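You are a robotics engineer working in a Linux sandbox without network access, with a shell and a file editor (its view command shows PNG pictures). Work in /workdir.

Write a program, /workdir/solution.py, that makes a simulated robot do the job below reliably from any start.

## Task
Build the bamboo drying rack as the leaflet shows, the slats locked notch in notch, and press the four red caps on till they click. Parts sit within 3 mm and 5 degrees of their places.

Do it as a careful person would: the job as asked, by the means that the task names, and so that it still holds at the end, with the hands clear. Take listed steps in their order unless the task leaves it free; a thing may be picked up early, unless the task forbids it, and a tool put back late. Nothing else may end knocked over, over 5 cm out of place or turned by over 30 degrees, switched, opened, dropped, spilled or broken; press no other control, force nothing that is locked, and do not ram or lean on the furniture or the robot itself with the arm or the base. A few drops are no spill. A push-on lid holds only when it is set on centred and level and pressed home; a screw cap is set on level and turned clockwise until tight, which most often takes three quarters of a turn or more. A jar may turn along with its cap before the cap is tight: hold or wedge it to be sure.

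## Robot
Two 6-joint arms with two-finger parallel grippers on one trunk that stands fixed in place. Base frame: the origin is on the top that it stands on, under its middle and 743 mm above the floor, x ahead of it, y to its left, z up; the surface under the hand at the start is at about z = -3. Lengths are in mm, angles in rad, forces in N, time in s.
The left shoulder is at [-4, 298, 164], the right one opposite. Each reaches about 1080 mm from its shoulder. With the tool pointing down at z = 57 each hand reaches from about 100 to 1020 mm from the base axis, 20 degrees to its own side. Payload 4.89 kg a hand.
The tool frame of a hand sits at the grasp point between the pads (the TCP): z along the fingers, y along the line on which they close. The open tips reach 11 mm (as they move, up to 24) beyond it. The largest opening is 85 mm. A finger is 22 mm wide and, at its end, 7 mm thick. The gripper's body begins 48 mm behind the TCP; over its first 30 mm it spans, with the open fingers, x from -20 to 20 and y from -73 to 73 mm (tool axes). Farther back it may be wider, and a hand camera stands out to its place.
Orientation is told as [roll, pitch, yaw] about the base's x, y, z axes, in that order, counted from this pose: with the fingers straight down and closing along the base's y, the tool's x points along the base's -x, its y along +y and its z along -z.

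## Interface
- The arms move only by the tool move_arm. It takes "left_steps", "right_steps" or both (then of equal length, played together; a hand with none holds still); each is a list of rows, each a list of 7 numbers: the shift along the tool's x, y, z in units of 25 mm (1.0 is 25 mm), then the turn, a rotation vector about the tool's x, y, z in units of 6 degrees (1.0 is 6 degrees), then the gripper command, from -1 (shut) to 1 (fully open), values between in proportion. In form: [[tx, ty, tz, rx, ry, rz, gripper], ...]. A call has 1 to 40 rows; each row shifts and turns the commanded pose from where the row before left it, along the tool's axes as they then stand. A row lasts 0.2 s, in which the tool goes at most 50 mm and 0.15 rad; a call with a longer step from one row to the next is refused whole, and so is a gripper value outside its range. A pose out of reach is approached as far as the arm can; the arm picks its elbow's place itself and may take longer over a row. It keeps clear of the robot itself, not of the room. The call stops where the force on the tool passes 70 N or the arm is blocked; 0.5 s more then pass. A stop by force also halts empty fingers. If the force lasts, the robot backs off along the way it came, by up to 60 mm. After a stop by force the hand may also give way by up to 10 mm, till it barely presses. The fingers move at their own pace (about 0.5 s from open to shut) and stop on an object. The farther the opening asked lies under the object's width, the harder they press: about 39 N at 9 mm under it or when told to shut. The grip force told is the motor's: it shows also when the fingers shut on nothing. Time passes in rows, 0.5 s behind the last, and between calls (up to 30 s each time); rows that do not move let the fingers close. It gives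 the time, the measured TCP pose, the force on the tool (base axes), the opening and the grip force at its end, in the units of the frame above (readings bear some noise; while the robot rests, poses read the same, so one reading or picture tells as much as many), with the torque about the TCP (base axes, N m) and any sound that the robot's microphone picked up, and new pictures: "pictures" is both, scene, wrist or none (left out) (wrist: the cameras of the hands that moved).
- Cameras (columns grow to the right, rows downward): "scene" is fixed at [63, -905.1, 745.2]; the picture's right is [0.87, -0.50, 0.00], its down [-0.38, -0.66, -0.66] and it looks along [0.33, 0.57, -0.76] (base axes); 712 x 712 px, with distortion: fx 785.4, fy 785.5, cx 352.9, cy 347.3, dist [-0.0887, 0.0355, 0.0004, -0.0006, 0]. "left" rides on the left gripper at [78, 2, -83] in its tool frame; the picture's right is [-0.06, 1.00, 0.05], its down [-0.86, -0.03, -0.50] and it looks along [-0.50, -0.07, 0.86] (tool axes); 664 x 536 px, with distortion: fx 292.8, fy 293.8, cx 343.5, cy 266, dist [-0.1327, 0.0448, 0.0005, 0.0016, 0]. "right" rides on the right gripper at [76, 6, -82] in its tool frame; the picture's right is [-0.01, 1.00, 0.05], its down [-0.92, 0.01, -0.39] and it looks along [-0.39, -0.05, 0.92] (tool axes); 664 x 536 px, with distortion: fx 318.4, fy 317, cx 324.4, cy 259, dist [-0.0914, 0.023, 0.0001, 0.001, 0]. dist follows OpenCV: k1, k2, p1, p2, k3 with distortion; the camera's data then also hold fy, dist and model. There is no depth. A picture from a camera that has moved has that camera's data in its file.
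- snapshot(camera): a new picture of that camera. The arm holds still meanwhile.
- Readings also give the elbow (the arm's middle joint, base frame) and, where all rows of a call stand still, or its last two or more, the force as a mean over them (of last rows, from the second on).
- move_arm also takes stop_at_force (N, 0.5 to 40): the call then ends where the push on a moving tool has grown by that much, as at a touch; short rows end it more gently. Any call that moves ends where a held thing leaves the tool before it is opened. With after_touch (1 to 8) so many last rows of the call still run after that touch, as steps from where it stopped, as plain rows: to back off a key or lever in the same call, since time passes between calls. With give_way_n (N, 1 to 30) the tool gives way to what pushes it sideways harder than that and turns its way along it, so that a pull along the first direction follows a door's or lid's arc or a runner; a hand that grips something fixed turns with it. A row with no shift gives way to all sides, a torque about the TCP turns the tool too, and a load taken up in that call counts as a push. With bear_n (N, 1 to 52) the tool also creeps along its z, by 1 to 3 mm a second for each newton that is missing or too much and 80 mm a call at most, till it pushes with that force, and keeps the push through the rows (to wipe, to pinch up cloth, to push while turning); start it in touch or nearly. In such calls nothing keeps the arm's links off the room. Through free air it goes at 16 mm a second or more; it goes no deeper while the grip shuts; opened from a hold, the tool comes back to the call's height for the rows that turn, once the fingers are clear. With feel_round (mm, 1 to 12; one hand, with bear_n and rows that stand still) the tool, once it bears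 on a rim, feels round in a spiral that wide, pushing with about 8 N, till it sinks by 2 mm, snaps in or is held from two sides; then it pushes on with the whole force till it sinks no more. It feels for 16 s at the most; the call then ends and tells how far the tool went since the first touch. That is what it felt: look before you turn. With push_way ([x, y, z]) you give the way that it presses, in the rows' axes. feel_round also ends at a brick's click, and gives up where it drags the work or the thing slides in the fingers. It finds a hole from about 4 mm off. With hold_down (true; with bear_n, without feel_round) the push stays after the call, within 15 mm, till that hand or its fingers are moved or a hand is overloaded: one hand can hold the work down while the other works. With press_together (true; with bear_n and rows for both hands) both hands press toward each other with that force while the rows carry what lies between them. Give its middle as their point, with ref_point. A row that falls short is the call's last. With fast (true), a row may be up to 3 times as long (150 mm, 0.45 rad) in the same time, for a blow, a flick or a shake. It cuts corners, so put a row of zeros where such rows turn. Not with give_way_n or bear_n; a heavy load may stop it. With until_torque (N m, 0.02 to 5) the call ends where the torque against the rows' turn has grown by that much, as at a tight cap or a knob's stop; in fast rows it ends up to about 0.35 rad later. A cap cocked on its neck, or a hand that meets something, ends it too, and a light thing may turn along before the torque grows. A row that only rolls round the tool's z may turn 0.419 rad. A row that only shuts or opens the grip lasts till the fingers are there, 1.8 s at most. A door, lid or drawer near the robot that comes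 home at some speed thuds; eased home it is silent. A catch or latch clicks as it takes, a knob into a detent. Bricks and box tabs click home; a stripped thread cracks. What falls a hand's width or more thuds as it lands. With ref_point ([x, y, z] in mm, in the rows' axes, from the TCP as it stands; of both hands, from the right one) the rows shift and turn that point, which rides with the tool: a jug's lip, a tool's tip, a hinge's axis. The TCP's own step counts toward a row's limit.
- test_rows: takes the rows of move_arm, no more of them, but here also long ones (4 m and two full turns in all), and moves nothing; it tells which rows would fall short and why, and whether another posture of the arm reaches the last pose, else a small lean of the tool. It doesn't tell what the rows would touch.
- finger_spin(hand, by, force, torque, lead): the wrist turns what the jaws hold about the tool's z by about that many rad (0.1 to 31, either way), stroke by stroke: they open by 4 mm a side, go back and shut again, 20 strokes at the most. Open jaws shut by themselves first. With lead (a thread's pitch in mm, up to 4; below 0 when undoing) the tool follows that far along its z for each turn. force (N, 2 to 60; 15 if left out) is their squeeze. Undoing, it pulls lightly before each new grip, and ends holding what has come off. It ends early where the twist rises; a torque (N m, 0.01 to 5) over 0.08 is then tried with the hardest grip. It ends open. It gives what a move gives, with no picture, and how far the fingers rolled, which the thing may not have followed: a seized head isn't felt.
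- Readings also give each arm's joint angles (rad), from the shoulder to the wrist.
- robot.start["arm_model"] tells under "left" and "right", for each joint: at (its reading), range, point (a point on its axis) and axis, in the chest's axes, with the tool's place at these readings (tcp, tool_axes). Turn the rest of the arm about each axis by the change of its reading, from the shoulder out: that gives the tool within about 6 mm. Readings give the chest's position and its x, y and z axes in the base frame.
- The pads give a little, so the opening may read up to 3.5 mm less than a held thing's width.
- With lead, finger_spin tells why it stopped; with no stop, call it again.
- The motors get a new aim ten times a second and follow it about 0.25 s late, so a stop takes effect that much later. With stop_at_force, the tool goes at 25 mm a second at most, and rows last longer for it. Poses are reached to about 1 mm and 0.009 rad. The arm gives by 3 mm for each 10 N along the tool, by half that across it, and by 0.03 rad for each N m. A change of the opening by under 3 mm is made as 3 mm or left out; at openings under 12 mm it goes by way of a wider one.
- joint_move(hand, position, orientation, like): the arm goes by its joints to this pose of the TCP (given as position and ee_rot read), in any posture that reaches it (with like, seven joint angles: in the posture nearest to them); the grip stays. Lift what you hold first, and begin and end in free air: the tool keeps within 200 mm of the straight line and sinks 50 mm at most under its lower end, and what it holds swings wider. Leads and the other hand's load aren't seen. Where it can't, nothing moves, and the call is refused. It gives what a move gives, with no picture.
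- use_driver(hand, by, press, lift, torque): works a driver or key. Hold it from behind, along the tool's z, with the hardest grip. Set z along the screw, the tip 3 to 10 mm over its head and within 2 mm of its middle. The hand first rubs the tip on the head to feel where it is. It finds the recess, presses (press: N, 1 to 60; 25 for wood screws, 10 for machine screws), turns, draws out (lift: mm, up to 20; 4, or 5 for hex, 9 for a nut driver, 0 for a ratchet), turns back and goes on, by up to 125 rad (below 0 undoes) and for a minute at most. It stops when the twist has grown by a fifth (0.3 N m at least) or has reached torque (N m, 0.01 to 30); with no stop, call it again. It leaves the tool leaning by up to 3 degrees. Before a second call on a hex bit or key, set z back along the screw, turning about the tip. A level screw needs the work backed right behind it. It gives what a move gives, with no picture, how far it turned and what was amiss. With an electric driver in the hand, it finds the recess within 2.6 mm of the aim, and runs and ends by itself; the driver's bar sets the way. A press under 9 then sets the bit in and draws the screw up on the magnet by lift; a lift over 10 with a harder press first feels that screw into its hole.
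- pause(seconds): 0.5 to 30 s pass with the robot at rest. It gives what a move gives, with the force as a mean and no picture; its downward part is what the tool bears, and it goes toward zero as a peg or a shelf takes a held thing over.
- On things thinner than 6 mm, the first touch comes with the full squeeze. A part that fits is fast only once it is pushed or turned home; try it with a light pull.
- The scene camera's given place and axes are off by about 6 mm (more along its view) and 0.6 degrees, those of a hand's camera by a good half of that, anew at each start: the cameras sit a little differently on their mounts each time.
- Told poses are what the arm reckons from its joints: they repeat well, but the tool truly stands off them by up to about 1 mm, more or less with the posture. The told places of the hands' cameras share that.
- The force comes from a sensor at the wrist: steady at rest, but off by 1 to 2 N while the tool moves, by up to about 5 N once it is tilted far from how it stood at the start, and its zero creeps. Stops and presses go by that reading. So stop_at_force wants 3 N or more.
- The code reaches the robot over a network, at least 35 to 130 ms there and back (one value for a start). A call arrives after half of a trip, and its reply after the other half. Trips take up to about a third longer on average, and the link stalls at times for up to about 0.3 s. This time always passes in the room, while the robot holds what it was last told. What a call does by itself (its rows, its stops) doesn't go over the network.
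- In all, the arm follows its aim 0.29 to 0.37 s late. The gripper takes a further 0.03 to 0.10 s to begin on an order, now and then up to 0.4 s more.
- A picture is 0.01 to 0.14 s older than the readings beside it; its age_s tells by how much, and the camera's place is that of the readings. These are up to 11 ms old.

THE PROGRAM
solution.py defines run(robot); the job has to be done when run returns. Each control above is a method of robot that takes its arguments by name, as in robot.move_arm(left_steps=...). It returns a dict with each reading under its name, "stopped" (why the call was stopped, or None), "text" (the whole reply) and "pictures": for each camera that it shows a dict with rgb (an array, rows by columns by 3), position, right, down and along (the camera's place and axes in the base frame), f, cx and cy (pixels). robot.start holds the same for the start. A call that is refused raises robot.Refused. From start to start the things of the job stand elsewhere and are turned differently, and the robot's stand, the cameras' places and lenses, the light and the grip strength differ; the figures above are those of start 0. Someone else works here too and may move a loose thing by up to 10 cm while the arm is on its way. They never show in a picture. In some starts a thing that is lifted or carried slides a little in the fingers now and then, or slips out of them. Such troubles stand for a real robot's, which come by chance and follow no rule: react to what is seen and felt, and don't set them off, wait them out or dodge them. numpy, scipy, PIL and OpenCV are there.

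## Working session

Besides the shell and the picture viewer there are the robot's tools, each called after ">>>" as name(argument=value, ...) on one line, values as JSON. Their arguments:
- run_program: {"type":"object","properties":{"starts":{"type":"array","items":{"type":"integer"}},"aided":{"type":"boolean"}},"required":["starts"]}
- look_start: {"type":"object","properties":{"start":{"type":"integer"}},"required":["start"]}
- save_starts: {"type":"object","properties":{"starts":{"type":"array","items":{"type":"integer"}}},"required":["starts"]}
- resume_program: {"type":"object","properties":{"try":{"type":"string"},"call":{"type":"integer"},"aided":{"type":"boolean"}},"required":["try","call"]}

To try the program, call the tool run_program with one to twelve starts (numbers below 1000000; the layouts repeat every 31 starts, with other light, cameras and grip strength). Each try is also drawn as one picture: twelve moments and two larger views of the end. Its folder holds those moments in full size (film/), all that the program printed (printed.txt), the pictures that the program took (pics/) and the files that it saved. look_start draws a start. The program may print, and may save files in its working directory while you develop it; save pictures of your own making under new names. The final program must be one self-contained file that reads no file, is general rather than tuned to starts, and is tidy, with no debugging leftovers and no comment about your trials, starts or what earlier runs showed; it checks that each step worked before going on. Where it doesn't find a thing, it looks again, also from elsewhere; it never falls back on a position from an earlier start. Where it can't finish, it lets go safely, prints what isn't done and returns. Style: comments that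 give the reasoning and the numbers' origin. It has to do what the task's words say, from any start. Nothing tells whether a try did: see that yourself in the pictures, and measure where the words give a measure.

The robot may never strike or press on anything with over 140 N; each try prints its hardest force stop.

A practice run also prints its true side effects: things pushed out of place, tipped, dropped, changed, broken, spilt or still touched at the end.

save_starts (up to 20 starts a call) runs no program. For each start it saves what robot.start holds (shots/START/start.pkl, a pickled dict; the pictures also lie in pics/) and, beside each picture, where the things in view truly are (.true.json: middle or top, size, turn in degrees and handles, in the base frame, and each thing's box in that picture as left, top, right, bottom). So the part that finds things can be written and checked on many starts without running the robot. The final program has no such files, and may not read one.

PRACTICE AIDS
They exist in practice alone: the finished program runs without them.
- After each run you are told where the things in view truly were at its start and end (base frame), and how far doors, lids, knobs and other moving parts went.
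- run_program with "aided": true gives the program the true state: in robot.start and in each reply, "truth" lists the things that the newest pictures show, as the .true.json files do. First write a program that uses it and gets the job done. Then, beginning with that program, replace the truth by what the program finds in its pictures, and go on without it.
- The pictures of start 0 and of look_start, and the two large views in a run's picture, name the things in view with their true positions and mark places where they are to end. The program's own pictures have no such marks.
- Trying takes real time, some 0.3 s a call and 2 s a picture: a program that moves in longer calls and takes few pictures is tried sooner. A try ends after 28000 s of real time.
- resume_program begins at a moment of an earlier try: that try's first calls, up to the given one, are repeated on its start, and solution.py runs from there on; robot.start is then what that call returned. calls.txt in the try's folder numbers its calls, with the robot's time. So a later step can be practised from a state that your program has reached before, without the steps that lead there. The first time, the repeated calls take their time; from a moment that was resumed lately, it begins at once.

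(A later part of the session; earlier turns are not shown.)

```bash
cd /workdir && cat src/b_vision.py
```

```text
# ------------------------------------------------------------------ pictures

def ramp(values, zero, one):
    return np.clip((values - zero) / (one - zero), 0, 1)


def hand_hulls(opening):
    """The gripper as convex pieces in the tool's frame: its palm, and per side a pad, the finger
    behind it and two links."""
    y, z = opening / 2, tip_reach(opening)
    side = [corners((-11, y, z - 38), (11, y + 7.5, z)),
            np.r_[corners((-8, y + 3, z - 19), (8, y + 12, z - 8)),
                  corners((-14, y + 1, z - 52), (14, y + 16, z - 38))],
            np.r_[corners((-19.5, y + 2, z - 50), (19.5, y + 13, z - 39)),
                  corners((-19.5, 8, -76), (19.5, 19, -72))],
            np.r_[corners((-14, y + 8, z - 52), (14, y + 16, z - 39)),
                  corners((-14, 30, -85), (14, 70, 2 * z - 98))]]
    return side + [hull * [1, -1, 1] for hull in side] + [corners((-37, -35, -72), (37, 35, -59))]


class Picture:
    """A hand camera's picture, freed of lens distortion, with its colours told from the table's."""

    BORDER = 50  # px added all round, to keep what the undistortion pushes outward

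    def __init__(self, data, hand, tool, opening, mount_error, grey=None):
        self.hand, self.tool = hand, tool
        self.told = np.eye(4)
        self.told[:3] = np.c_[data["right"], data["down"], data["along"], data["position"]]
        self.told[:3, :3] = Rotation.from_matrix(self.told[:3, :3]).as_matrix()
        self.pose = self.told @ mount_error
        self.focal = np.array([data["f"], data.get("fy", data["f"])])
        self.centre = np.array([data["cx"], data["cy"]]) + self.BORDER
        lens, pinhole = np.diag([*self.focal, 1]), np.diag([*self.focal, 1])
        lens[:2, 2], pinhole[:2, 2] = self.centre - self.BORDER, self.centre
        raw = np.ascontiguousarray(data["rgb"], np.uint8)
        rows, columns = raw.shape[:2]
        u, v = cv2.initUndistortRectifyMap(
            lens, np.array(data.get("dist", np.zeros(5)), float), None, pinhole,
            (columns + 2 * self.BORDER, rows + 2 * self.BORDER), cv2.CV_32FC1)
        self.rgb = cv2.remap(raw, u, v, cv2.INTER_CUBIC, borderMode=cv2.BORDER_REPLICATE)
        self.clear = (u > 2) & (u < columns - 3) & (v > 2) & (v < rows - 3)
        self.clear &= ~self.cover([apply(tool, hull) for hull in hand_hulls(opening)], 3)

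        # Logarithms of channel ratios stay the same in light and shade. The grey table's stand for
        # "no colour": they are the commonest in a camera's first view from high up, and are kept.
        soft = cv2.GaussianBlur(np.float32(self.rgb), (0, 0), 0.8)
        red, green, blue = np.log(soft + 8).transpose(2, 0, 1)
        chroma = np.dstack([red - green, (red + green) / 2 - blue])
        if grey is None:
            sample = chroma[self.clear][::11]
            grey = np.median(sample, axis=0)
            for radius in (0.2, 0.12, 0.08, 0.06, 0.06):
                gap = norm(sample - grey)
                grey = sample[gap <= max(radius, gap.min())].mean(0)
        self.grey = grey
        self.chroma = np.float16(chroma - grey).transpose(2, 0, 1).copy()  # redness and yellowness
        self.glare = soft[..., :2].min(2) > 235  # pale slats in full light lose their colour

    @property
    def eye(self):
        return self.pose[:3, 3]

    def project(self, points):
        local = (points - self.eye) @ self.pose[:3, :3]
        return local[..., :2] / np.maximum(local[..., 2:], 5) * self.focal + self.centre

    def cover(self, hulls, margin=0):
        """The pixels that these convex pieces cover."""
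        mask = np.zeros(self.rgb.shape[:2], np.uint8)
        for hull in hulls:
            cv2.fillConvexPoly(mask, cv2.convexHull(self.project(hull).round().astype(np.int32)), 1)
        return cv2.dilate(mask, np.ones((2 * margin + 1,) * 2, np.uint8)) > 0

    def likeness(self, kind):
        """0 to 1 for each pixel: has it this kind's colour? The limits lie between the kinds'
        rednesses: green -0.2 to -0.05, bare bamboo 0 to 0.2, rails 0.25 to 0.5, caps from 0.45 on.
        Rails and caps overlap, and are told apart by their shapes."""
        red, yellow = np.float32(self.chroma)
        if kind == "cap":
            return ramp(red, 0.32, 0.46)
        if kind == "rail":
            return ramp(red - 0.2 * np.maximum(yellow, 0), 0.07, 0.17)
        if kind == "short":
            return ramp(yellow, 0.15, 0.35) * ramp(red, 0.01, -0.05)
        bamboo = ramp(yellow, 0.08, 0.22) * ramp(red, -0.06, -0.01) * ramp(red, 0.32, 0.22)
        return np.maximum(bamboo, self.glare) if kind == "long" else bamboo

    @staticmethod
    def sample(image, pixels):
        if image.dtype == bool:
            return Picture.sample(image * np.uint8(255), pixels) / 255
        return np.float32(cv2.remap(image, np.float32(pixels), None, cv2.INTER_LINEAR))


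# ------------------------------------------------------------------ fitting a body to its edges

def outline(body, picture, others):
    """The body's edge points in view, their outward normals in the picture, and which of them
    stand against the background (the rest have more of the body behind them)."""
    if body.kind == "cap":
        skin = body.place(CAP_SKIN)
        skin = skin[cv2.convexHull(np.float32(picture.project(skin)), returnPoints=False)[:, 0]]
        steps = np.roll(skin, -1, axis=0) - skin
        points = np.concatenate([skin + share * steps for share in (0.25, 0.75)])
        along, outward = np.tile(steps / norm(steps)[:, None], (2, 1)), points - body.middle
        outward /= norm(outward)[:, None]
        against = np.ones(len(points), bool)
    else:
        points, first, second = EDGES[body.kind]
        points, first, second = body.place(points), *(n @ body.pose[:3, :3].T for n in (first, second))
        sight = picture.eye - points
        facing = np.array([(normal * sight).sum(1) > 0 for normal in (first, second)])
        keep = facing.any(0)
        keep[keep] = ~body.hides(picture.eye, points[keep])
        points, along, outward = points[keep], np.cross(first, second)[keep], (first + second)[keep]
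        behind = points + outward + (points - picture.eye) * 3
        against = ~facing.all(0)[keep] & ~body.hides(picture.eye, behind + outward * 3)
    pixels = picture.project(points)
    normals = (picture.project(points + 0.1 * along) - pixels)[:, ::-1] * [1, -1]
    stretch = norm(normals) * 10 * norm(points - picture.eye) / picture.focal[0]
    normals /= norm(normals)[:, None] + 1e-12
    normals *= np.where(((picture.project(points + 0.1 * outward) - pixels) * normals).sum(1) < 0, -1, 1)[:, None]
    flanks = pixels[:, None] + normals[:, None] * np.array([[-2.5], [2.5]])
    keep = stretch > 0.3  # an edge seen end on has no direction
    if len(points):
        keep &= picture.sample(picture.clear, flanks).min(1) > 0.99
    for other in others:
        keep &= ~other.hides(picture.eye, points) & ~other.hides(picture.eye, points + 1.5 * outward)
    return points[keep], normals[keep], against[keep]


def find_edges(picture, pixels, normals, reach, likeness=None):
    """How far along its normal each edge truly lies (px), and whether one was found there.

    With a likeness map it is the place where the body's colour ends, which is coarse but can't be
    mistaken; without, it is the nearest sharp step in brightness or colour, to a tenth of a pixel."""
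    offsets = np.arange(-reach - 3, reach + 3.25, 0.5)
    line = pixels[:, None] + normals[:, None] * offsets[:, None]
    sideways = (normals[:, ::-1] * [1, -1])[:, None]
    image = picture.rgb if likeness is None else likeness
    profile = sum(picture.sample(image, line + k * sideways) for k in (-2, -1, 0, 1, 2)) / 5
    if likeness is None:
        profile = profile @ [[0.3, 1.5, 0.6], [0.6, -1.5, 0.6], [0.1, 0, -1.2]]  # brightness, two colour differences
        step = norm(profile[:, 7:-5] - profile[:, 5:-7] + 0.5 * (profile[:, 8:-4] - profile[:, 4:-8]))
        step /= profile[..., 0].mean(1, keepdims=True) + 25
        least = 0.06  # about three times the grain
    else:
        sums = np.cumsum(profile, axis=1)
        step = (sums[:, 5:-7] + sums[:, 6:-6] - sums[:, :-12] - sums[:, 11:-1]) / 5
        least = 0.25
    offsets = offsets[6:-6]
    step = step * (picture.sample(picture.clear, line[:, 6:-6]) > 0.99)
    peaks = (step[:, 1:-1] >= step[:, :-2]) & (step[:, 1:-1] > step[:, 2:])
    best = (step[:, 1:-1] * peaks / (1 + (offsets[1:-1] / reach) ** 2)).argmax(1) + 1
    rows = np.arange(len(best))
    before, here, after = (step[rows, best + k] for k in (-1, 0, 1))
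    between = np.clip(0.5 * (after - before) / np.maximum(2 * here - before - after, 1e-6), -1, 1)
    return offsets[best] + 0.5 * between, peaks[rows, best - 1] & (here > least)


def edge_equations(body, picture, others, reach, by_colour):
    """Edge points, the px that each moves per mm of its shift, the px it should move, and if found."""
    points, normals, against = outline(body, picture, others)
    if by_colour:
        points, normals = points[against], normals[against]
    if not len(points):
        return points, points, np.zeros(0), np.zeros(0, bool)
    pixels = picture.project(points)
    slopes = np.stack([((picture.project(points + 0.01 * axis) - pixels) * normals).sum(1) * 100
                       for axis in np.eye(3)], axis=1)
    likeness = picture.likeness(body.kind) if by_colour else None
    return points, slopes, *find_edges(picture, pixels, normals, reach, likeness)


def twist_slopes(pose, points, slopes):
    """The px that the points move per shift along, and turn about, the axes of a pose."""
    return np.c_[slopes @ pose[:3, :3], np.cross(points - pose[:3, 3], slopes) @ pose[:3, :3]]


def twist(six):
    return shift(*six[:3]) @ turn(*six[3:6])


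def untwist(pose):
    return np.r_[pose[:3, 3], rotvec(pose)]


EDGE_NOISE = 1.0  # px; well over one point's scatter, since points along an edge err together


def solve(slopes, misses, found, reach, so_far, slack):
    """One robust least-squares step, with each unknown tied to its first value by its slack."""
    step = np.zeros(len(slack))
    for width in reach * np.array([2, 1, 0.5, 0.3, 0.2, 0.2]):
        weights = found / (1 + ((misses - slopes @ step) / width) ** 2) ** 2 / EDGE_NOISE ** 2
        normal = slopes.T @ (slopes * weights[:, None]) + np.diag(slack ** -2.0)
        step = np.linalg.solve(normal, slopes.T @ (weights * misses) - so_far / slack ** 2)
    return step, np.sqrt(np.diag(np.linalg.inv(normal)))


def fit(body, pictures, slack, others=(), reach=8, riders=(), pivot=(0, 0, 0)):
    """The body moved onto its edges in the pictures, searching from `reach` px down to 2.

    The slack tells how far it may shift along its own axes and turn about its pivot. Others may
    hide it. Riders, whose poses are given in the body's axes, lend it their edges."""
    first, body, slack, pivot = body, body.at(body.pose), np.asarray(slack, float), shift(*pivot)
    rounds = [(r, True) for r in (40, 24, 16, 8, 8, 4) if r <= reach] + [(3, False), (2, False), (2, False)]
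    for reach, by_colour in rounds:
        group = [body] + [rider.at(body.pose @ rider.pose) for rider in riders]
        equations = [edge_equations(member, picture, [*others, *(m for m in group if m is not member)], reach, by_colour)
                     for picture in pictures for member in group]
        points, slopes, misses, found = (np.concatenate(column) for column in zip(*equations))
        slopes = twist_slopes(body.pose @ pivot, points, slopes)
        so_far = untwist(inverse(first.pose @ pivot) @ body.pose @ pivot)
        trust = 0.3 if by_colour else 1.0  # colour edges are the coarser ones
        step, spread = solve(slopes, misses, found * trust, reach, so_far, slack)
        body.pose = body.pose @ pivot @ twist(step) @ inverse(pivot)
    hits = found & (abs(misses - slopes @ step) < 1.0)
    body.match, body.spread = hits.sum() / max(len(hits), 20), spread
    return body


def calibrate(frame, pictures, mount_errors, height_slack):
    """Fit the frame's pose and size, and the cameras' true places on the hands, to several views.

    The slacks are the robot's stated errors: a camera is told about 3 mm and 0.35 degrees off, and
    the arm reckons its own pose up to 1 mm off, differently in each posture."""
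    hands, first = sorted({picture.hand for picture in pictures}), frame
    frame, postures = frame.at(frame.pose), np.zeros((len(pictures), 6))
    mounts = np.array([untwist(mount_errors[hand]) for hand in hands])
    slack = np.r_[30, 30, height_slack, 0.001, 0.001, 0.2, 0.05, [3, 3, 3, 0.007, 0.007, 0.007] * len(hands),
                  [0.4, 0.4, 0.4, 0.001, 0.001, 0.001] * len(pictures)]
    for reach, by_colour in ((16, True), (8, True), (6, True), (3, False), (3, False), (2, False), (2, False)):
        blocks = []
        for index, picture in enumerate(pictures):
            points, slopes, misses, found = edge_equations(frame, picture, (), reach, by_colour)
            block = np.zeros((len(points), len(slack)))
            block[:, :6] = twist_slopes(frame.pose, points, slopes)
            block[:, 6] = ((points - frame.pose[:3, 3]) * slopes).sum(1) / frame.scale
            for column in (7 + 6 * hands.index(picture.hand), 7 + 6 * (len(hands) + index)):
                block[:, column:column + 6] = -twist_slopes(picture.pose, points, slopes)
            blocks.append((block, misses, found))
        slopes, misses, found = (np.concatenate(column) for column in zip(*blocks))
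        so_far = np.r_[untwist(inverse(first.pose) @ frame.pose), frame.scale - first.scale,
                       mounts.ravel(), postures.ravel()]
        step, spread = solve(slopes, misses, found, reach, so_far, slack)
        frame.pose, frame.scale = frame.pose @ twist(step), frame.scale + step[6]
        mounts += step[7:].reshape(-1, 6)[:len(hands)]
        postures += step[7:].reshape(-1, 6)[len(hands):]
        for picture, posture in zip(pictures, postures):
            picture.pose = picture.told @ twist(mounts[hands.index(picture.hand)] + posture)
    frame.match = np.mean(found & (abs(misses - slopes @ step) < 1.0))
    frame.spread = spread[:6]
    frame.postures = postures  #DEV
    return frame, {hand: twist(mount) for hand, mount in zip(hands, mounts)}


# ------------------------------------------------------------------ finding bodies

CELL = 2.0  # mm; the grid of the top-down maps


def top_down(picture, image, centre, radius, z, yaw=0.0):
    """The image as seen from straight above on the plane z; index [i, j] runs along the turned x, y."""
    steps = np.arange(-int(radius / CELL), int(radius / CELL) + 1) * CELL
    plane = inverse(picture.pose) @ flat(*centre, z, yaw) @ shift(steps[0], steps[0])
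    camera = np.diag([*picture.focal, 1])
    camera[:2, 2] = picture.centre
    homography = camera @ (plane[:3, [1, 0, 3]] * [CELL, CELL, 1])
    return cv2.warpPerspective(image, homography, (len(steps),) * 2,
                               flags=cv2.INTER_LINEAR | cv2.WARP_INVERSE_MAP), steps


def patch_sum(view, length, width):
    """The sum of a top-down map over a rectangle round each cell, and the rectangle's cell count."""
    cells = [int(round((side / CELL - 1) / 2)) * 2 + 1 for side in (width, length)]
    return cv2.boxFilter(view, -1, cells, normalize=False, borderType=cv2.BORDER_CONSTANT), np.prod(cells)


def band_mean(view, outer, inner):
    """The mean of a top-down map between two rectangles round each cell."""
    (a, many), (b, few) = patch_sum(view, *outer), patch_sum(view, *inner)
    return (a - b) / (many - few)


ALIKE = ({"frame", "long"}, {"short"}, {"rail", "cap"})  # kinds whose colours can be mistaken


def votes(picture, kind, known=()):
    """+1 where the picture shows this kind's colour, -1 where it doesn't, and 0 where it can't tell:
    where a known body may hide the part, or has that colour itself."""
    vote = (2 * picture.likeness(kind) - 1) * picture.clear
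    for kinds in ALIKE:
        covered = picture.cover([hull for body in known if body.kind in kinds for hull in body.hulls()], 1)
        vote[covered & ((vote < 0) | (kind in kinds))] = 0
    return np.float32(vote)


def find_frame(picture, table, scales, colours=("frame",), known=()):
    """The likeliest place of the frame, a ring of these colours with none just outside it, and its score."""
    image, best = np.max([votes(picture, kind, known) for kind in colours], axis=0), (-np.inf, None)
    for yaw in np.radians(np.arange(0, 180, 3)):
        view, steps = top_down(picture, image, picture.eye[:2], 420, table + 25, yaw)
        for scale in scales:
            outer = np.array(SIZE["frame"][:2]) * scale
            score = band_mean(view, outer, outer - 40 * scale) - 0.5 * band_mean(view, outer + 24, outer + 4)
            i, j = np.unravel_index(score.argmax(), score.shape)
            if score[i, j] > best[0]:
                pose = flat(*picture.eye[:2], table, yaw) @ shift(steps[i], steps[j])
                best = score[i, j], Body("frame", pose, scale)
    return best


def surround_score(view, length, width, height):
    """Per cell: the vote over a part's footprint there, less half of that round it. The band round
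    it leaves room for the part's side, which shows in a slanting view."""
    inside, cells = patch_sum(view, length, width)
    near = np.array([length, width]) + 0.6 * height
    return inside / cells - 0.5 * band_mean(view, near + 12, near)


def guesses(picture, image, kind, level, scale):
    """Where a picture's votes put parts of this kind, if they lie on the plane z = level."""
    length, width, height = np.array(SIZE[kind]) * scale
    along, depth = picture.pose[:3, 2], picture.eye[2] - level
    centre = picture.eye[:2] + along[:2] / -along[2] * depth
    if kind == "cap":
        length = width = 0.75 * width  # the square within its circle
    peaks = []
    for yaw in np.radians(np.arange(0, 1 if kind == "cap" else 180, 1.5)):
        view, steps = top_down(picture, image, centre, 0.9 * depth + 100, level + height / 2, yaw)
        score = surround_score(view, length, width, height)
        if score.max() > 0.55:
            for i, j in np.argwhere((score > 0.55) & (score >= cv2.dilate(score, np.ones((int(length / 3) + 5, 7), np.uint8)))):
                peaks.append((score[i, j], Body(kind, flat(*centre, level, yaw) @ shift(steps[i], steps[j]), scale)))
    return distinct(peaks)


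def distinct(scored):
    """Of (score, part) pairs the best eight parts, without those in the place of a better one."""
    parts = []
    for _, part in sorted(scored, key=lambda entry: -entry[0]):
        if len(parts) < 8 and not any(other.overlaps(part) for other in parts):
            parts.append(part)
    return parts


def triangulate(part, eye, pictures, images, table):
    """Move the part's ends along the lines of sight from the eye, and the part along itself, to where
    most pictures vote for it. Its match is then their vote: 1.5 at the most, 0.5 on a plain patch of colour."""
    rays = (eye - part.ends) / (eye - part.ends)[:, 2:]
    heights = table + np.array(list(itertools.product(range(7, 68, 4), repeat=2)), float)
    slides = np.arange(-24, 25, 4.0)
    if part.kind == "cap":
        heights, slides = heights[heights[:, 0] == heights[:, 1]], np.zeros(1)
    ends = part.ends + rays * (heights - part.ends[:, 2])[..., None]
    along = (ends[:, 1] - ends[:, 0]) / norm(ends[:, 1] - ends[:, 0])[:, None]
    middles = ends.mean(1)[:, None] + along[:, None] * slides[:, None]
    # Probes along its spine should show its colour, and a loop of them round it should not.
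    length, width, _ = part.size
    spine = np.linspace(-1, 1, 24)[:, None] * [length / 2 - 4, 0]
    loop = ring(width / 2 + 10, 0)[:, :2] + ring(1, 0)[:, :2] * [(length - width) / 2, 0]
    axes = np.stack([along, np.cross(UP, along)], axis=1)
    points = (middles[:, :, None] + (np.r_[spine, loop] @ axes)[:, None]).reshape(-1, 48, 3)
    cast, voters = np.sum([[picture.sample(layer, pixels) for layer in (image, picture.clear)]
                           for picture, image in zip(pictures, images) for pixels in [picture.project(points)]], axis=0)
    score = ((cast / np.maximum(voters, 2)) @ np.repeat([1, -0.5], 24) / 24).reshape(len(ends), -1)
    score -= (middles[..., 2] - table) / 1000  # in doubt, it lies low
    i, j = np.unravel_index(score.argmax(), score.shape)
    x, y, z = along[i]
    part = part.at(flat(*middles[i, j], np.arctan2(y, x)) @ turn(y=-np.arcsin(z)) @ shift(z=-part.size[2] / 2))
    part.match = score[i, j]
    return part


def sightings(pictures, kind, table, scale, known):
    """Where these pictures agree on parts of this kind, on the table or over it; the likeliest first."""
    images = [votes(picture, kind, known) for picture in pictures]
    found = [triangulate(guess, picture.eye, pictures, images, table)
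             for picture, image in zip(pictures, images) for guess in guesses(picture, image, kind, table, scale)]
    return distinct((part.match, part) for part in found if part.match > 0.55)


def hollowness(cap, pictures):
    """By what share the middle of the cap's top is darker than its rim on both sides, as it is at the
    end that takes the peg. It is tried at several depths, since the fit may be a mm or two off."""
    axis, dips = cap.pose[:3, 2], [0.0]
    for picture in pictures:
        sight = (picture.eye - cap.middle) / norm(picture.eye - cap.middle)
        if sight @ axis > 0.25:
            across = np.cross(sight, axis) / norm(np.cross(sight, axis))
            centres = cap.middle + np.outer(cap.size[2] / 2 + np.arange(-2.5, 1.1, 0.5), axis)
            lines = centres[:, None] + np.outer([-6.5, -6, -5.5, -1.5, 0, 1.5, 5.5, 6, 6.5], across * cap.scale)
            red = picture.sample(picture.rgb[..., 0], picture.project(lines)) + 8
            one, middle, other = red.reshape(-1, 3, 3).mean(2).T
            dips.append(1 - (middle / np.minimum(one, other)).min())
    return max(dips)


def identify(guess, pictures, table, others):
    """The part near a guess, fitted in whichever stance matches its edges best, flat on the table or not."""
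    others = [other for other in others if other.gap(np.linspace(*guess.ends, 9)) < 50]
    views = [picture for picture in pictures if colour_share(guess, picture, others)[0] > 0.4] or pictures
    ways = {"cap": [(0, 0)] + [(1, yaw) for yaw in np.arange(6) * np.pi / 6],
            "rail": [(0, 0), (1, 0)]}.get(guess.kind, [(quarters, 0) for quarters in range(4)])
    fits = []
    for quarters, yaw in ways:
        footing = guess.footing(quarters)
        level = guess.at(flat(*guess.middle[:2], table, heading(guess.pose) + yaw) @ inverse(footing))
        free = guess.at(guess.pose @ turn(z=yaw) @ inverse(footing))
        swivel = 0.05 if guess.kind != "cap" else 0.2 if quarters else 0.001
        tilts = [0.001, 0.001] if guess.kind == "cap" else [0.15, 0.1]
        for part, slack, doubt in ((level, [[15, 8, 0.3], [0.001, 0.001, swivel]], 0),
                                   (free, [[15, 8, 10], [*tilts, swivel]], 0.05)):
            part = fit(part, views, (slack @ abs(footing[:3, :3]).T).ravel(), others)
            fits.append((part.match - doubt - 0.03 * bool(quarters), part))
    part = max(fits, key=lambda entry: entry[0])[1]
    part.all = np.array([p.match for _, p in fits]) * 100  #DEV
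    if part.kind == "cap":
        flipped = part.at(part.pose @ inverse(part.footing(2)))
        part.ratios = 100 * np.array([hollowness(part, views), hollowness(flipped, views)])  #DEV
        if hollowness(part, views) > (hollowness(flipped, views) if part.stance else 0.1):
            part.pose = flipped.pose
    return part


def colour_share(body, picture, others=()):
    """How much of the body's image has its colour, how much of a rim round it has, and how much
    of the body is in view."""
    skin = np.concatenate(body.hulls())
    if (((skin - picture.eye) @ picture.pose[:3, 2]) < 20).all():
        return 0.0, 0.0, 0.0
    spine = np.linspace(*body.ends, 21)
    in_front = [other for other in others if other.hides(picture.eye, spine).any()]
    open_view, bare = (picture.clear & ~picture.cover([hull for other in group for hull in other.hulls()])
                       for group in (in_front, others))
    rim = picture.cover(body.hulls(), 7) & ~picture.cover(body.hulls(), 3) & bare
    likeness, seen = picture.likeness(body.kind), picture.cover(body.hulls()) & open_view
    if seen.sum() < 20 or not rim.any():
        return 0.0, 0.0, 0.0
    return likeness[seen].mean(), likeness[rim].mean(), picture.sample(open_view, picture.project(spine)[None]).mean()


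def shows(picture, part, others):
    """Does the picture show this part at this place, with its colour and with its edges?"""
    inside, rim, in_view = colour_share(part, picture, others)
    return (in_view > 0.4 and inside > 0.6 and rim < 0.6
            and fit(part, [picture], [0.7, 0.7, 0.7, 0.001, 0.005, 0.005], others, 3).match > 0.55)


SLOT_PITCH, POST_HALF_WIDTH, SHELF_DEPTH = 38.0, 20.0, 360.0  # the steel shelf, measured on pictures


def find_shelf(pictures):
    """The corner of the shelf beside the table, with x along its face; None if it isn't in view.

    Its posts bear a row of dark slots. Along a plumb line through a post, and nowhere else, the
    brightness beats with their pitch and in the same phase in every picture."""
    xs, ys = np.arange(150, 1000, 3.0), np.arange(-900, -350, 4.0)
    grid = np.stack(np.meshgrid(xs, ys, 0, indexing="ij"), axis=-1)[:, :, 0]
    phases, total = np.arange(8) / 8, 0
    for picture, slot in itertools.product(pictures, range(6)):
        pixels = [picture.project(grid + (slot + phase) * SLOT_PITCH * UP) for phase in phases]
        bright = np.dstack([np.log(picture.sample(picture.rgb, level) @ [0.3, 0.6, 0.1] + 8) for level in pixels])
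        clear = np.all([picture.sample(picture.clear, level) > 0.99 for level in pixels], axis=0)
        beat = (bright * np.exp(2j * np.pi * phases)).mean(-1) * clear
        total += beat / np.maximum(abs(beat), 0.1)
    score = abs(total) / (6 * len(pictures)) if pictures else np.zeros(grid.shape[:2])
    # Slats lying side by side beat too, but not along one line only.
    narrow = score - np.minimum(np.roll(score, 5, axis=0), np.roll(score, -5, axis=0))
    posts = np.argwhere((score > 0.75) & (narrow > 0.5) & (score >= cv2.dilate(score, np.ones((31, 31), np.uint8))))
    if not len(posts):
        return None
    front = np.array([xs[posts[0, 0]], ys[posts[0, 1]]])
    yaws = np.linspace(-0.25, 0.25, 51)
    rear = front + np.multiply.outer(SHELF_DEPTH + np.arange(-12, 13, 3), np.c_[np.cos(yaws), np.sin(yaws)])
    rear = Picture.sample(score, ((rear - [xs[0], ys[0]]) / [3, 4])[..., ::-1]).max(0)
    yaw = yaws[rear.argmax()] if rear.max() > 0.45 else 0.2  # unseen, it is taken to slant toward the table
    return flat(*front, 0, yaw) @ shift(x=-POST_HALF_WIDTH)
```

```bash
cd /workdir && cat src/c_arm.py
```

```text
# ------------------------------------------------------------------ the arms

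OPEN = 85.0
ROW_SHIFT, ROW_TURN, MOST_ROWS = 25.0, np.radians(6), 40  # the units and the limit of move_arm
WRIST_OFFSET = 133.0  # the arm model puts the wrist this far to the side of the first joint
WRIST = (0, 0, -242)  # where the last two joints' axes meet, in the tool's frame
WRIST_ROOM = 250.0  # nearer to its own base than this, a low wrist meets the upper arm
LANE = 305.0  # x along which parts travel: half a rail (150) clear of the arms' bases (155)
HIGH = 350.0  # TCP height at which a hand passes over all that stands on the table (leaflets: 265)
CRUISE = 200.0  # and over all that stands near the lane
SHOULDER = 200.0  # the radius within which an arm's shoulder swings round its base
BERTH = 8.0  # the least gap to the shelf, whose place is known to about 5 mm
STILL = 3  # rows of 0.2 s in which the arm, some 0.35 s late, comes to rest


class Trouble(Exception):
    """A step didn't work; the text says what was seen or felt."""


def upright(x, y, z, yaw):
    """A tool pose with the fingers straight down."""
    return flat(x, y, z, yaw) @ DOWN


def at_height(pose, z):
    return shift(z=z - pose[2, 3]) @ pose


class Arm:
    """One arm with its gripper and camera, moved by poses in the base frame."""

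    def __init__(self, robot, hand):
        self.robot, self.hand, self.reply = robot, hand, robot.start
        self.side = 1 if hand == "left" else -1
        self.base = np.add(robot.start["arm_model"][hand]["point"][0], robot.start["chest position"])[:2]
        self.parking = upright(300, 380 * self.side, 560, 0)  # high enough for the other wrist to pass below
        self.aim = self.tool  # the commanded pose, from which the next row counts
        self.asked = OPEN
        self.held = None  # the part in the fingers, in the tool's frame
        self.shelf = None  # the corner of the shelf beside the table
        self.clicked = False  # whether a snap has been heard since this was last cleared
        self.mount_error, self.grey = np.eye(4), None  # what is learnt about the camera
        self.mount = inverse(self.tool) @ self.picture().told  # the camera in the tool's frame

    def reading(self, name):
        return np.array(self.reply[f"{self.hand}_{name}"], float)

    @property
    def tool(self):
        pose = shift(*self.reading("position"))
        pose[:3, :3] = Rotation.from_euler("xyz", self.reading("ee_rot")).as_matrix()
        return pose @ DOWN

    @property
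    def opening(self):
        return float(self.reading("gripper_width").clip(0, OPEN))

    @property
    def load(self):
        """The held part in the base frame."""
        return self.held.at(self.tool @ self.held.pose)

    def picture(self):
        return Picture(self.reply["pictures"][self.hand], self.hand, self.tool, self.opening,
                       self.mount_error, self.grey)

    def easy_yaw(self, pose):
        """The yaw at which the last joint stands in the middle of its range, at this pose's place."""
        dx, dy = apply(pose, WRIST)[:2] - self.base
        return np.arctan2(dy, dx) + self.side * np.arcsin(min(1, WRIST_OFFSET / np.hypot(dx, dy)))

    def wrist_turn(self, pose):
        return wrap(heading(pose @ DOWN) - self.easy_yaw(pose))

    def yaw(self, pose):
        """A pose's yaw, counted so that going from one to another never passes the last joint's end."""
        return self.easy_yaw(pose) + self.wrist_turn(pose)

    def wrist_radius(self, pose):
        return norm(apply(pose, WRIST)[:2] - self.base)

    def balls(self, pose):
        """The arm at this tool pose as centres and radii: its forearm, the three wrist joints, the flange,
        the palm, the knuckles and the camera. The wrist's links are 100 and 127 long in the arm model."""
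        ahead, left = turn(z=self.easy_yaw(pose))[:3, :2].T
        link = np.cross(pose[:3, 2], left)
        middle = apply(pose, WRIST) - 100 * link / norm(link)
        outer = middle + 127 * self.side * left
        hand = [WRIST, (0, 0, -150), (0, 0, -90), (0, 45, -75), (0, -45, -75), self.mount[:3, 3]]
        centres = np.vstack([outer - np.outer((200, 150, 100, 50, 0), ahead), middle, apply(pose, hand)])
        return centres, np.array([45, 45, 45, 45, 63, 50, 50, 42, 42, 30, 30, 35])

    def berth(self, pose):
        """How far the arm keeps off the shelf and the other arm's shoulder, seen from above."""
        centres, radii = self.balls(pose)
        gaps = norm(centres[:, :2] - self.base * [1, -1]) - SHOULDER
        if self.shelf is not None:
            along, off, _ = apply(inverse(self.shelf), centres).T
            gaps = np.minimum(gaps, np.hypot(np.minimum(along, 0), np.maximum(off, 0)))
        return (gaps - radii).min()

    def path(self, start, goals, pace, turn_pace):
        """Poses along straight lines through the goals, at most so many mm and rad apart."""
        poses = [start]
        for goal in goals:
            start = poses[-1]
            yaws = self.yaw(start), self.yaw(goal)
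            leans = [turn(z=-yaw) @ turn(*rotvec(pose)) for yaw, pose in zip(yaws, (start, goal))]
            way, swing, lean = goal[:3, 3] - start[:3, 3], yaws[1] - yaws[0], rotvec(leans[0].T @ leans[1])
            count = int(np.ceil(max(norm(way) / pace, (abs(swing) + norm(lean)) / turn_pace) - 1e-6))
            poses += [shift(*start[:3, 3] + share * way) @ turn(z=yaws[0] + share * swing) @ leans[0] @ turn(*share * lean)
                      for share in np.arange(1, count + 1) / max(count, 1)]
        return poses

    def route(self, goal):
        """Waypoints to a goal: up, along the lane and down.

        The lane runs as near the robot as its own body allows, which keeps hand and load off the
        leaflets at the back of the table."""
        z, load = max(self.aim[2, 3], goal[2, 3]), self.held.pose if self.held else np.eye(4)
        if norm((goal - self.aim)[:2, 3]) < 130 and abs(self.yaw(goal) - self.yaw(self.aim)) < 0.5:
            return [at_height(self.aim, z), at_height(goal, z), goal]
        start, end = (at_height(pose, np.clip(pose[2, 3], min(z, CRUISE), HIGH)) for pose in (self.aim, goal))
        straight, bends = self.path(start, [end], 85, 0.42), []
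        for pose, yaw in zip(straight, np.linspace(self.yaw(start), self.yaw(end), len(straight))):
            choices = [shift(x=LANE - (pose @ load)[0, 3] + dx) @ pose for dx in sorted(range(-150, 151, 10), key=abs)]
            pose = max(choices, key=lambda choice: min(
                0, self.wrist_radius(choice) - WRIST_ROOM, self.berth(choice) - 3 * BERTH))
            wrist_turn = yaw - self.easy_yaw(pose)
            bends.append(turn_about(pose[:3, 3], z=np.clip(wrist_turn, -2.9, 2.9) - wrist_turn) @ pose)
        return [start, *bends, end, goal]

    def rows(self, poses):
        units = np.repeat([ROW_SHIFT, ROW_TURN], 3)
        steps = [untwist(inverse(a) @ b) / units for a, b in zip(poses, poses[1:])]
        return {f"{self.hand}_steps": [[*step.tolist(), float(2 * self.asked / OPEN - 1)] for step in steps]}

    def can_follow(self, goals):
        """Does the way through these goals keep off the shelf and the robot, and stay in reach?"""
        if min(map(self.berth, self.path(goals[0], goals[1:], 25, 0.2))) < min(BERTH, self.berth(self.aim) - 3):
            return False
        poses = self.path(self.aim, goals, 150, 0.8) + [goals[-1]]
        return "short" not in self.robot.test_rows(**self.rows(poses[:MOST_ROWS + 1]))["text"]

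    def move(self, goals=(), pace=45.0, still=0, **options):
        """Go through the goals at `pace` mm a row. Gives why the arm stopped early, if it did."""
        poses = self.path(self.aim, goals, pace, 0.14)
        poses += poses[-1:] * max(still, 2 - len(poses))
        pictures = options.pop("pictures", "none")
        while len(poses) > 1:
            now, poses = poses[:MOST_ROWS + 1], poses[MOST_ROWS:]
            try:
                self.reply = self.robot.move_arm(**self.rows(now), **options,
                                                 pictures="none" if len(poses) > 1 else pictures)
            except self.robot.Refused as refusal:
                raise Trouble(f"a move was refused: {refusal}") from refusal
            self.aim = now[-1]
            self.clicked |= any(word in str(self.reply.get("heard")) for word in ("snap", "click"))
            if self.reply["stopped"] or "bear_n" in options:
                self.aim, poses = self.tool, []
            if self.held and self.opening < 5:
                self.held = None
                raise Trouble("the part has slipped out of the fingers")
        return self.reply["stopped"]

    def go(self, *goals, **options):
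        """A move through free air, where any stop is trouble."""
        for tolerance in (1.6 if "still" in options else 3, 3):  # at rest a pose is reached to about 1 mm
            stopped = self.move(goals, **options)
            if stopped:
                raise Trouble(f"the {self.hand} arm stopped: {stopped}")
            miss = untwist(inverse(self.tool) @ self.aim)
            if norm(miss[:3]) < tolerance and norm(miss[3:]) < 0.03:
                return
            # After a touch or a press the commanded pose is known only roughly; free air shows it.
            goals, self.aim = [self.aim], self.tool
        raise Trouble(f"the {self.hand} arm fell short")

    def trim(self, goal):
        """Bring both ends of the held part to where the goal puts them, as far as the arm's 1 mm steps allow."""
        self.go(goal, pace=10, still=STILL)
        for _ in range(4):
            miss = apply(goal, self.held.ends) - self.load.ends
            say('   trim', (miss @ self.load.pose[:3, :2]).ravel())  #DEV
            if (abs(miss @ self.load.pose[:3, :2]) < (0.5, 0.8)).all():  # the play lengthwise, and across
                break
            lean = turn_about(self.load.middle, *0.7 * rotvec(goal @ inverse(self.tool)))
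            self.go(shift(*0.8 * miss.mean(0)) @ lean @ self.aim, still=STILL)

    def look(self, *goals, **options):
        self.go(*goals, still=STILL, pictures="wrist", **options)
        picture = self.picture()
        if self.grey is None:
            self.grey = picture.grey
        return picture

    def grip(self, opening):
        self.asked = float(np.clip(opening, 0, OPEN))
        self.move(still=STILL)

    def feel(self, goal, force, pace=1.0):
        """Creep to the goal unless something pushes back that hard. At 1 mm a row the arm's delay
        carries it on by under 2 mm, which adds about 5 N."""
        return self.move([goal], pace=pace, still=2, stop_at_force=force)

    def bear_down(self, force, rows, **options):
        self.move(still=rows, bear_n=force, push_way=(-UP @ self.aim[:3, :3]).tolist(), **options)

    def viewpoint(self, x, y, z, yaw, slant):
        """The tool pose that puts the camera at x, y, z, looking `slant` off the plumb line toward `yaw`."""
        along = self.mount[:3, 2]
        pose = turn(z=yaw) @ turn(y=np.arctan2(-along[0], along[2]) - slant) @ DOWN
        return shift(*np.array([x, y, z]) - (pose @ self.mount)[:3, 3]) @ pose
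```

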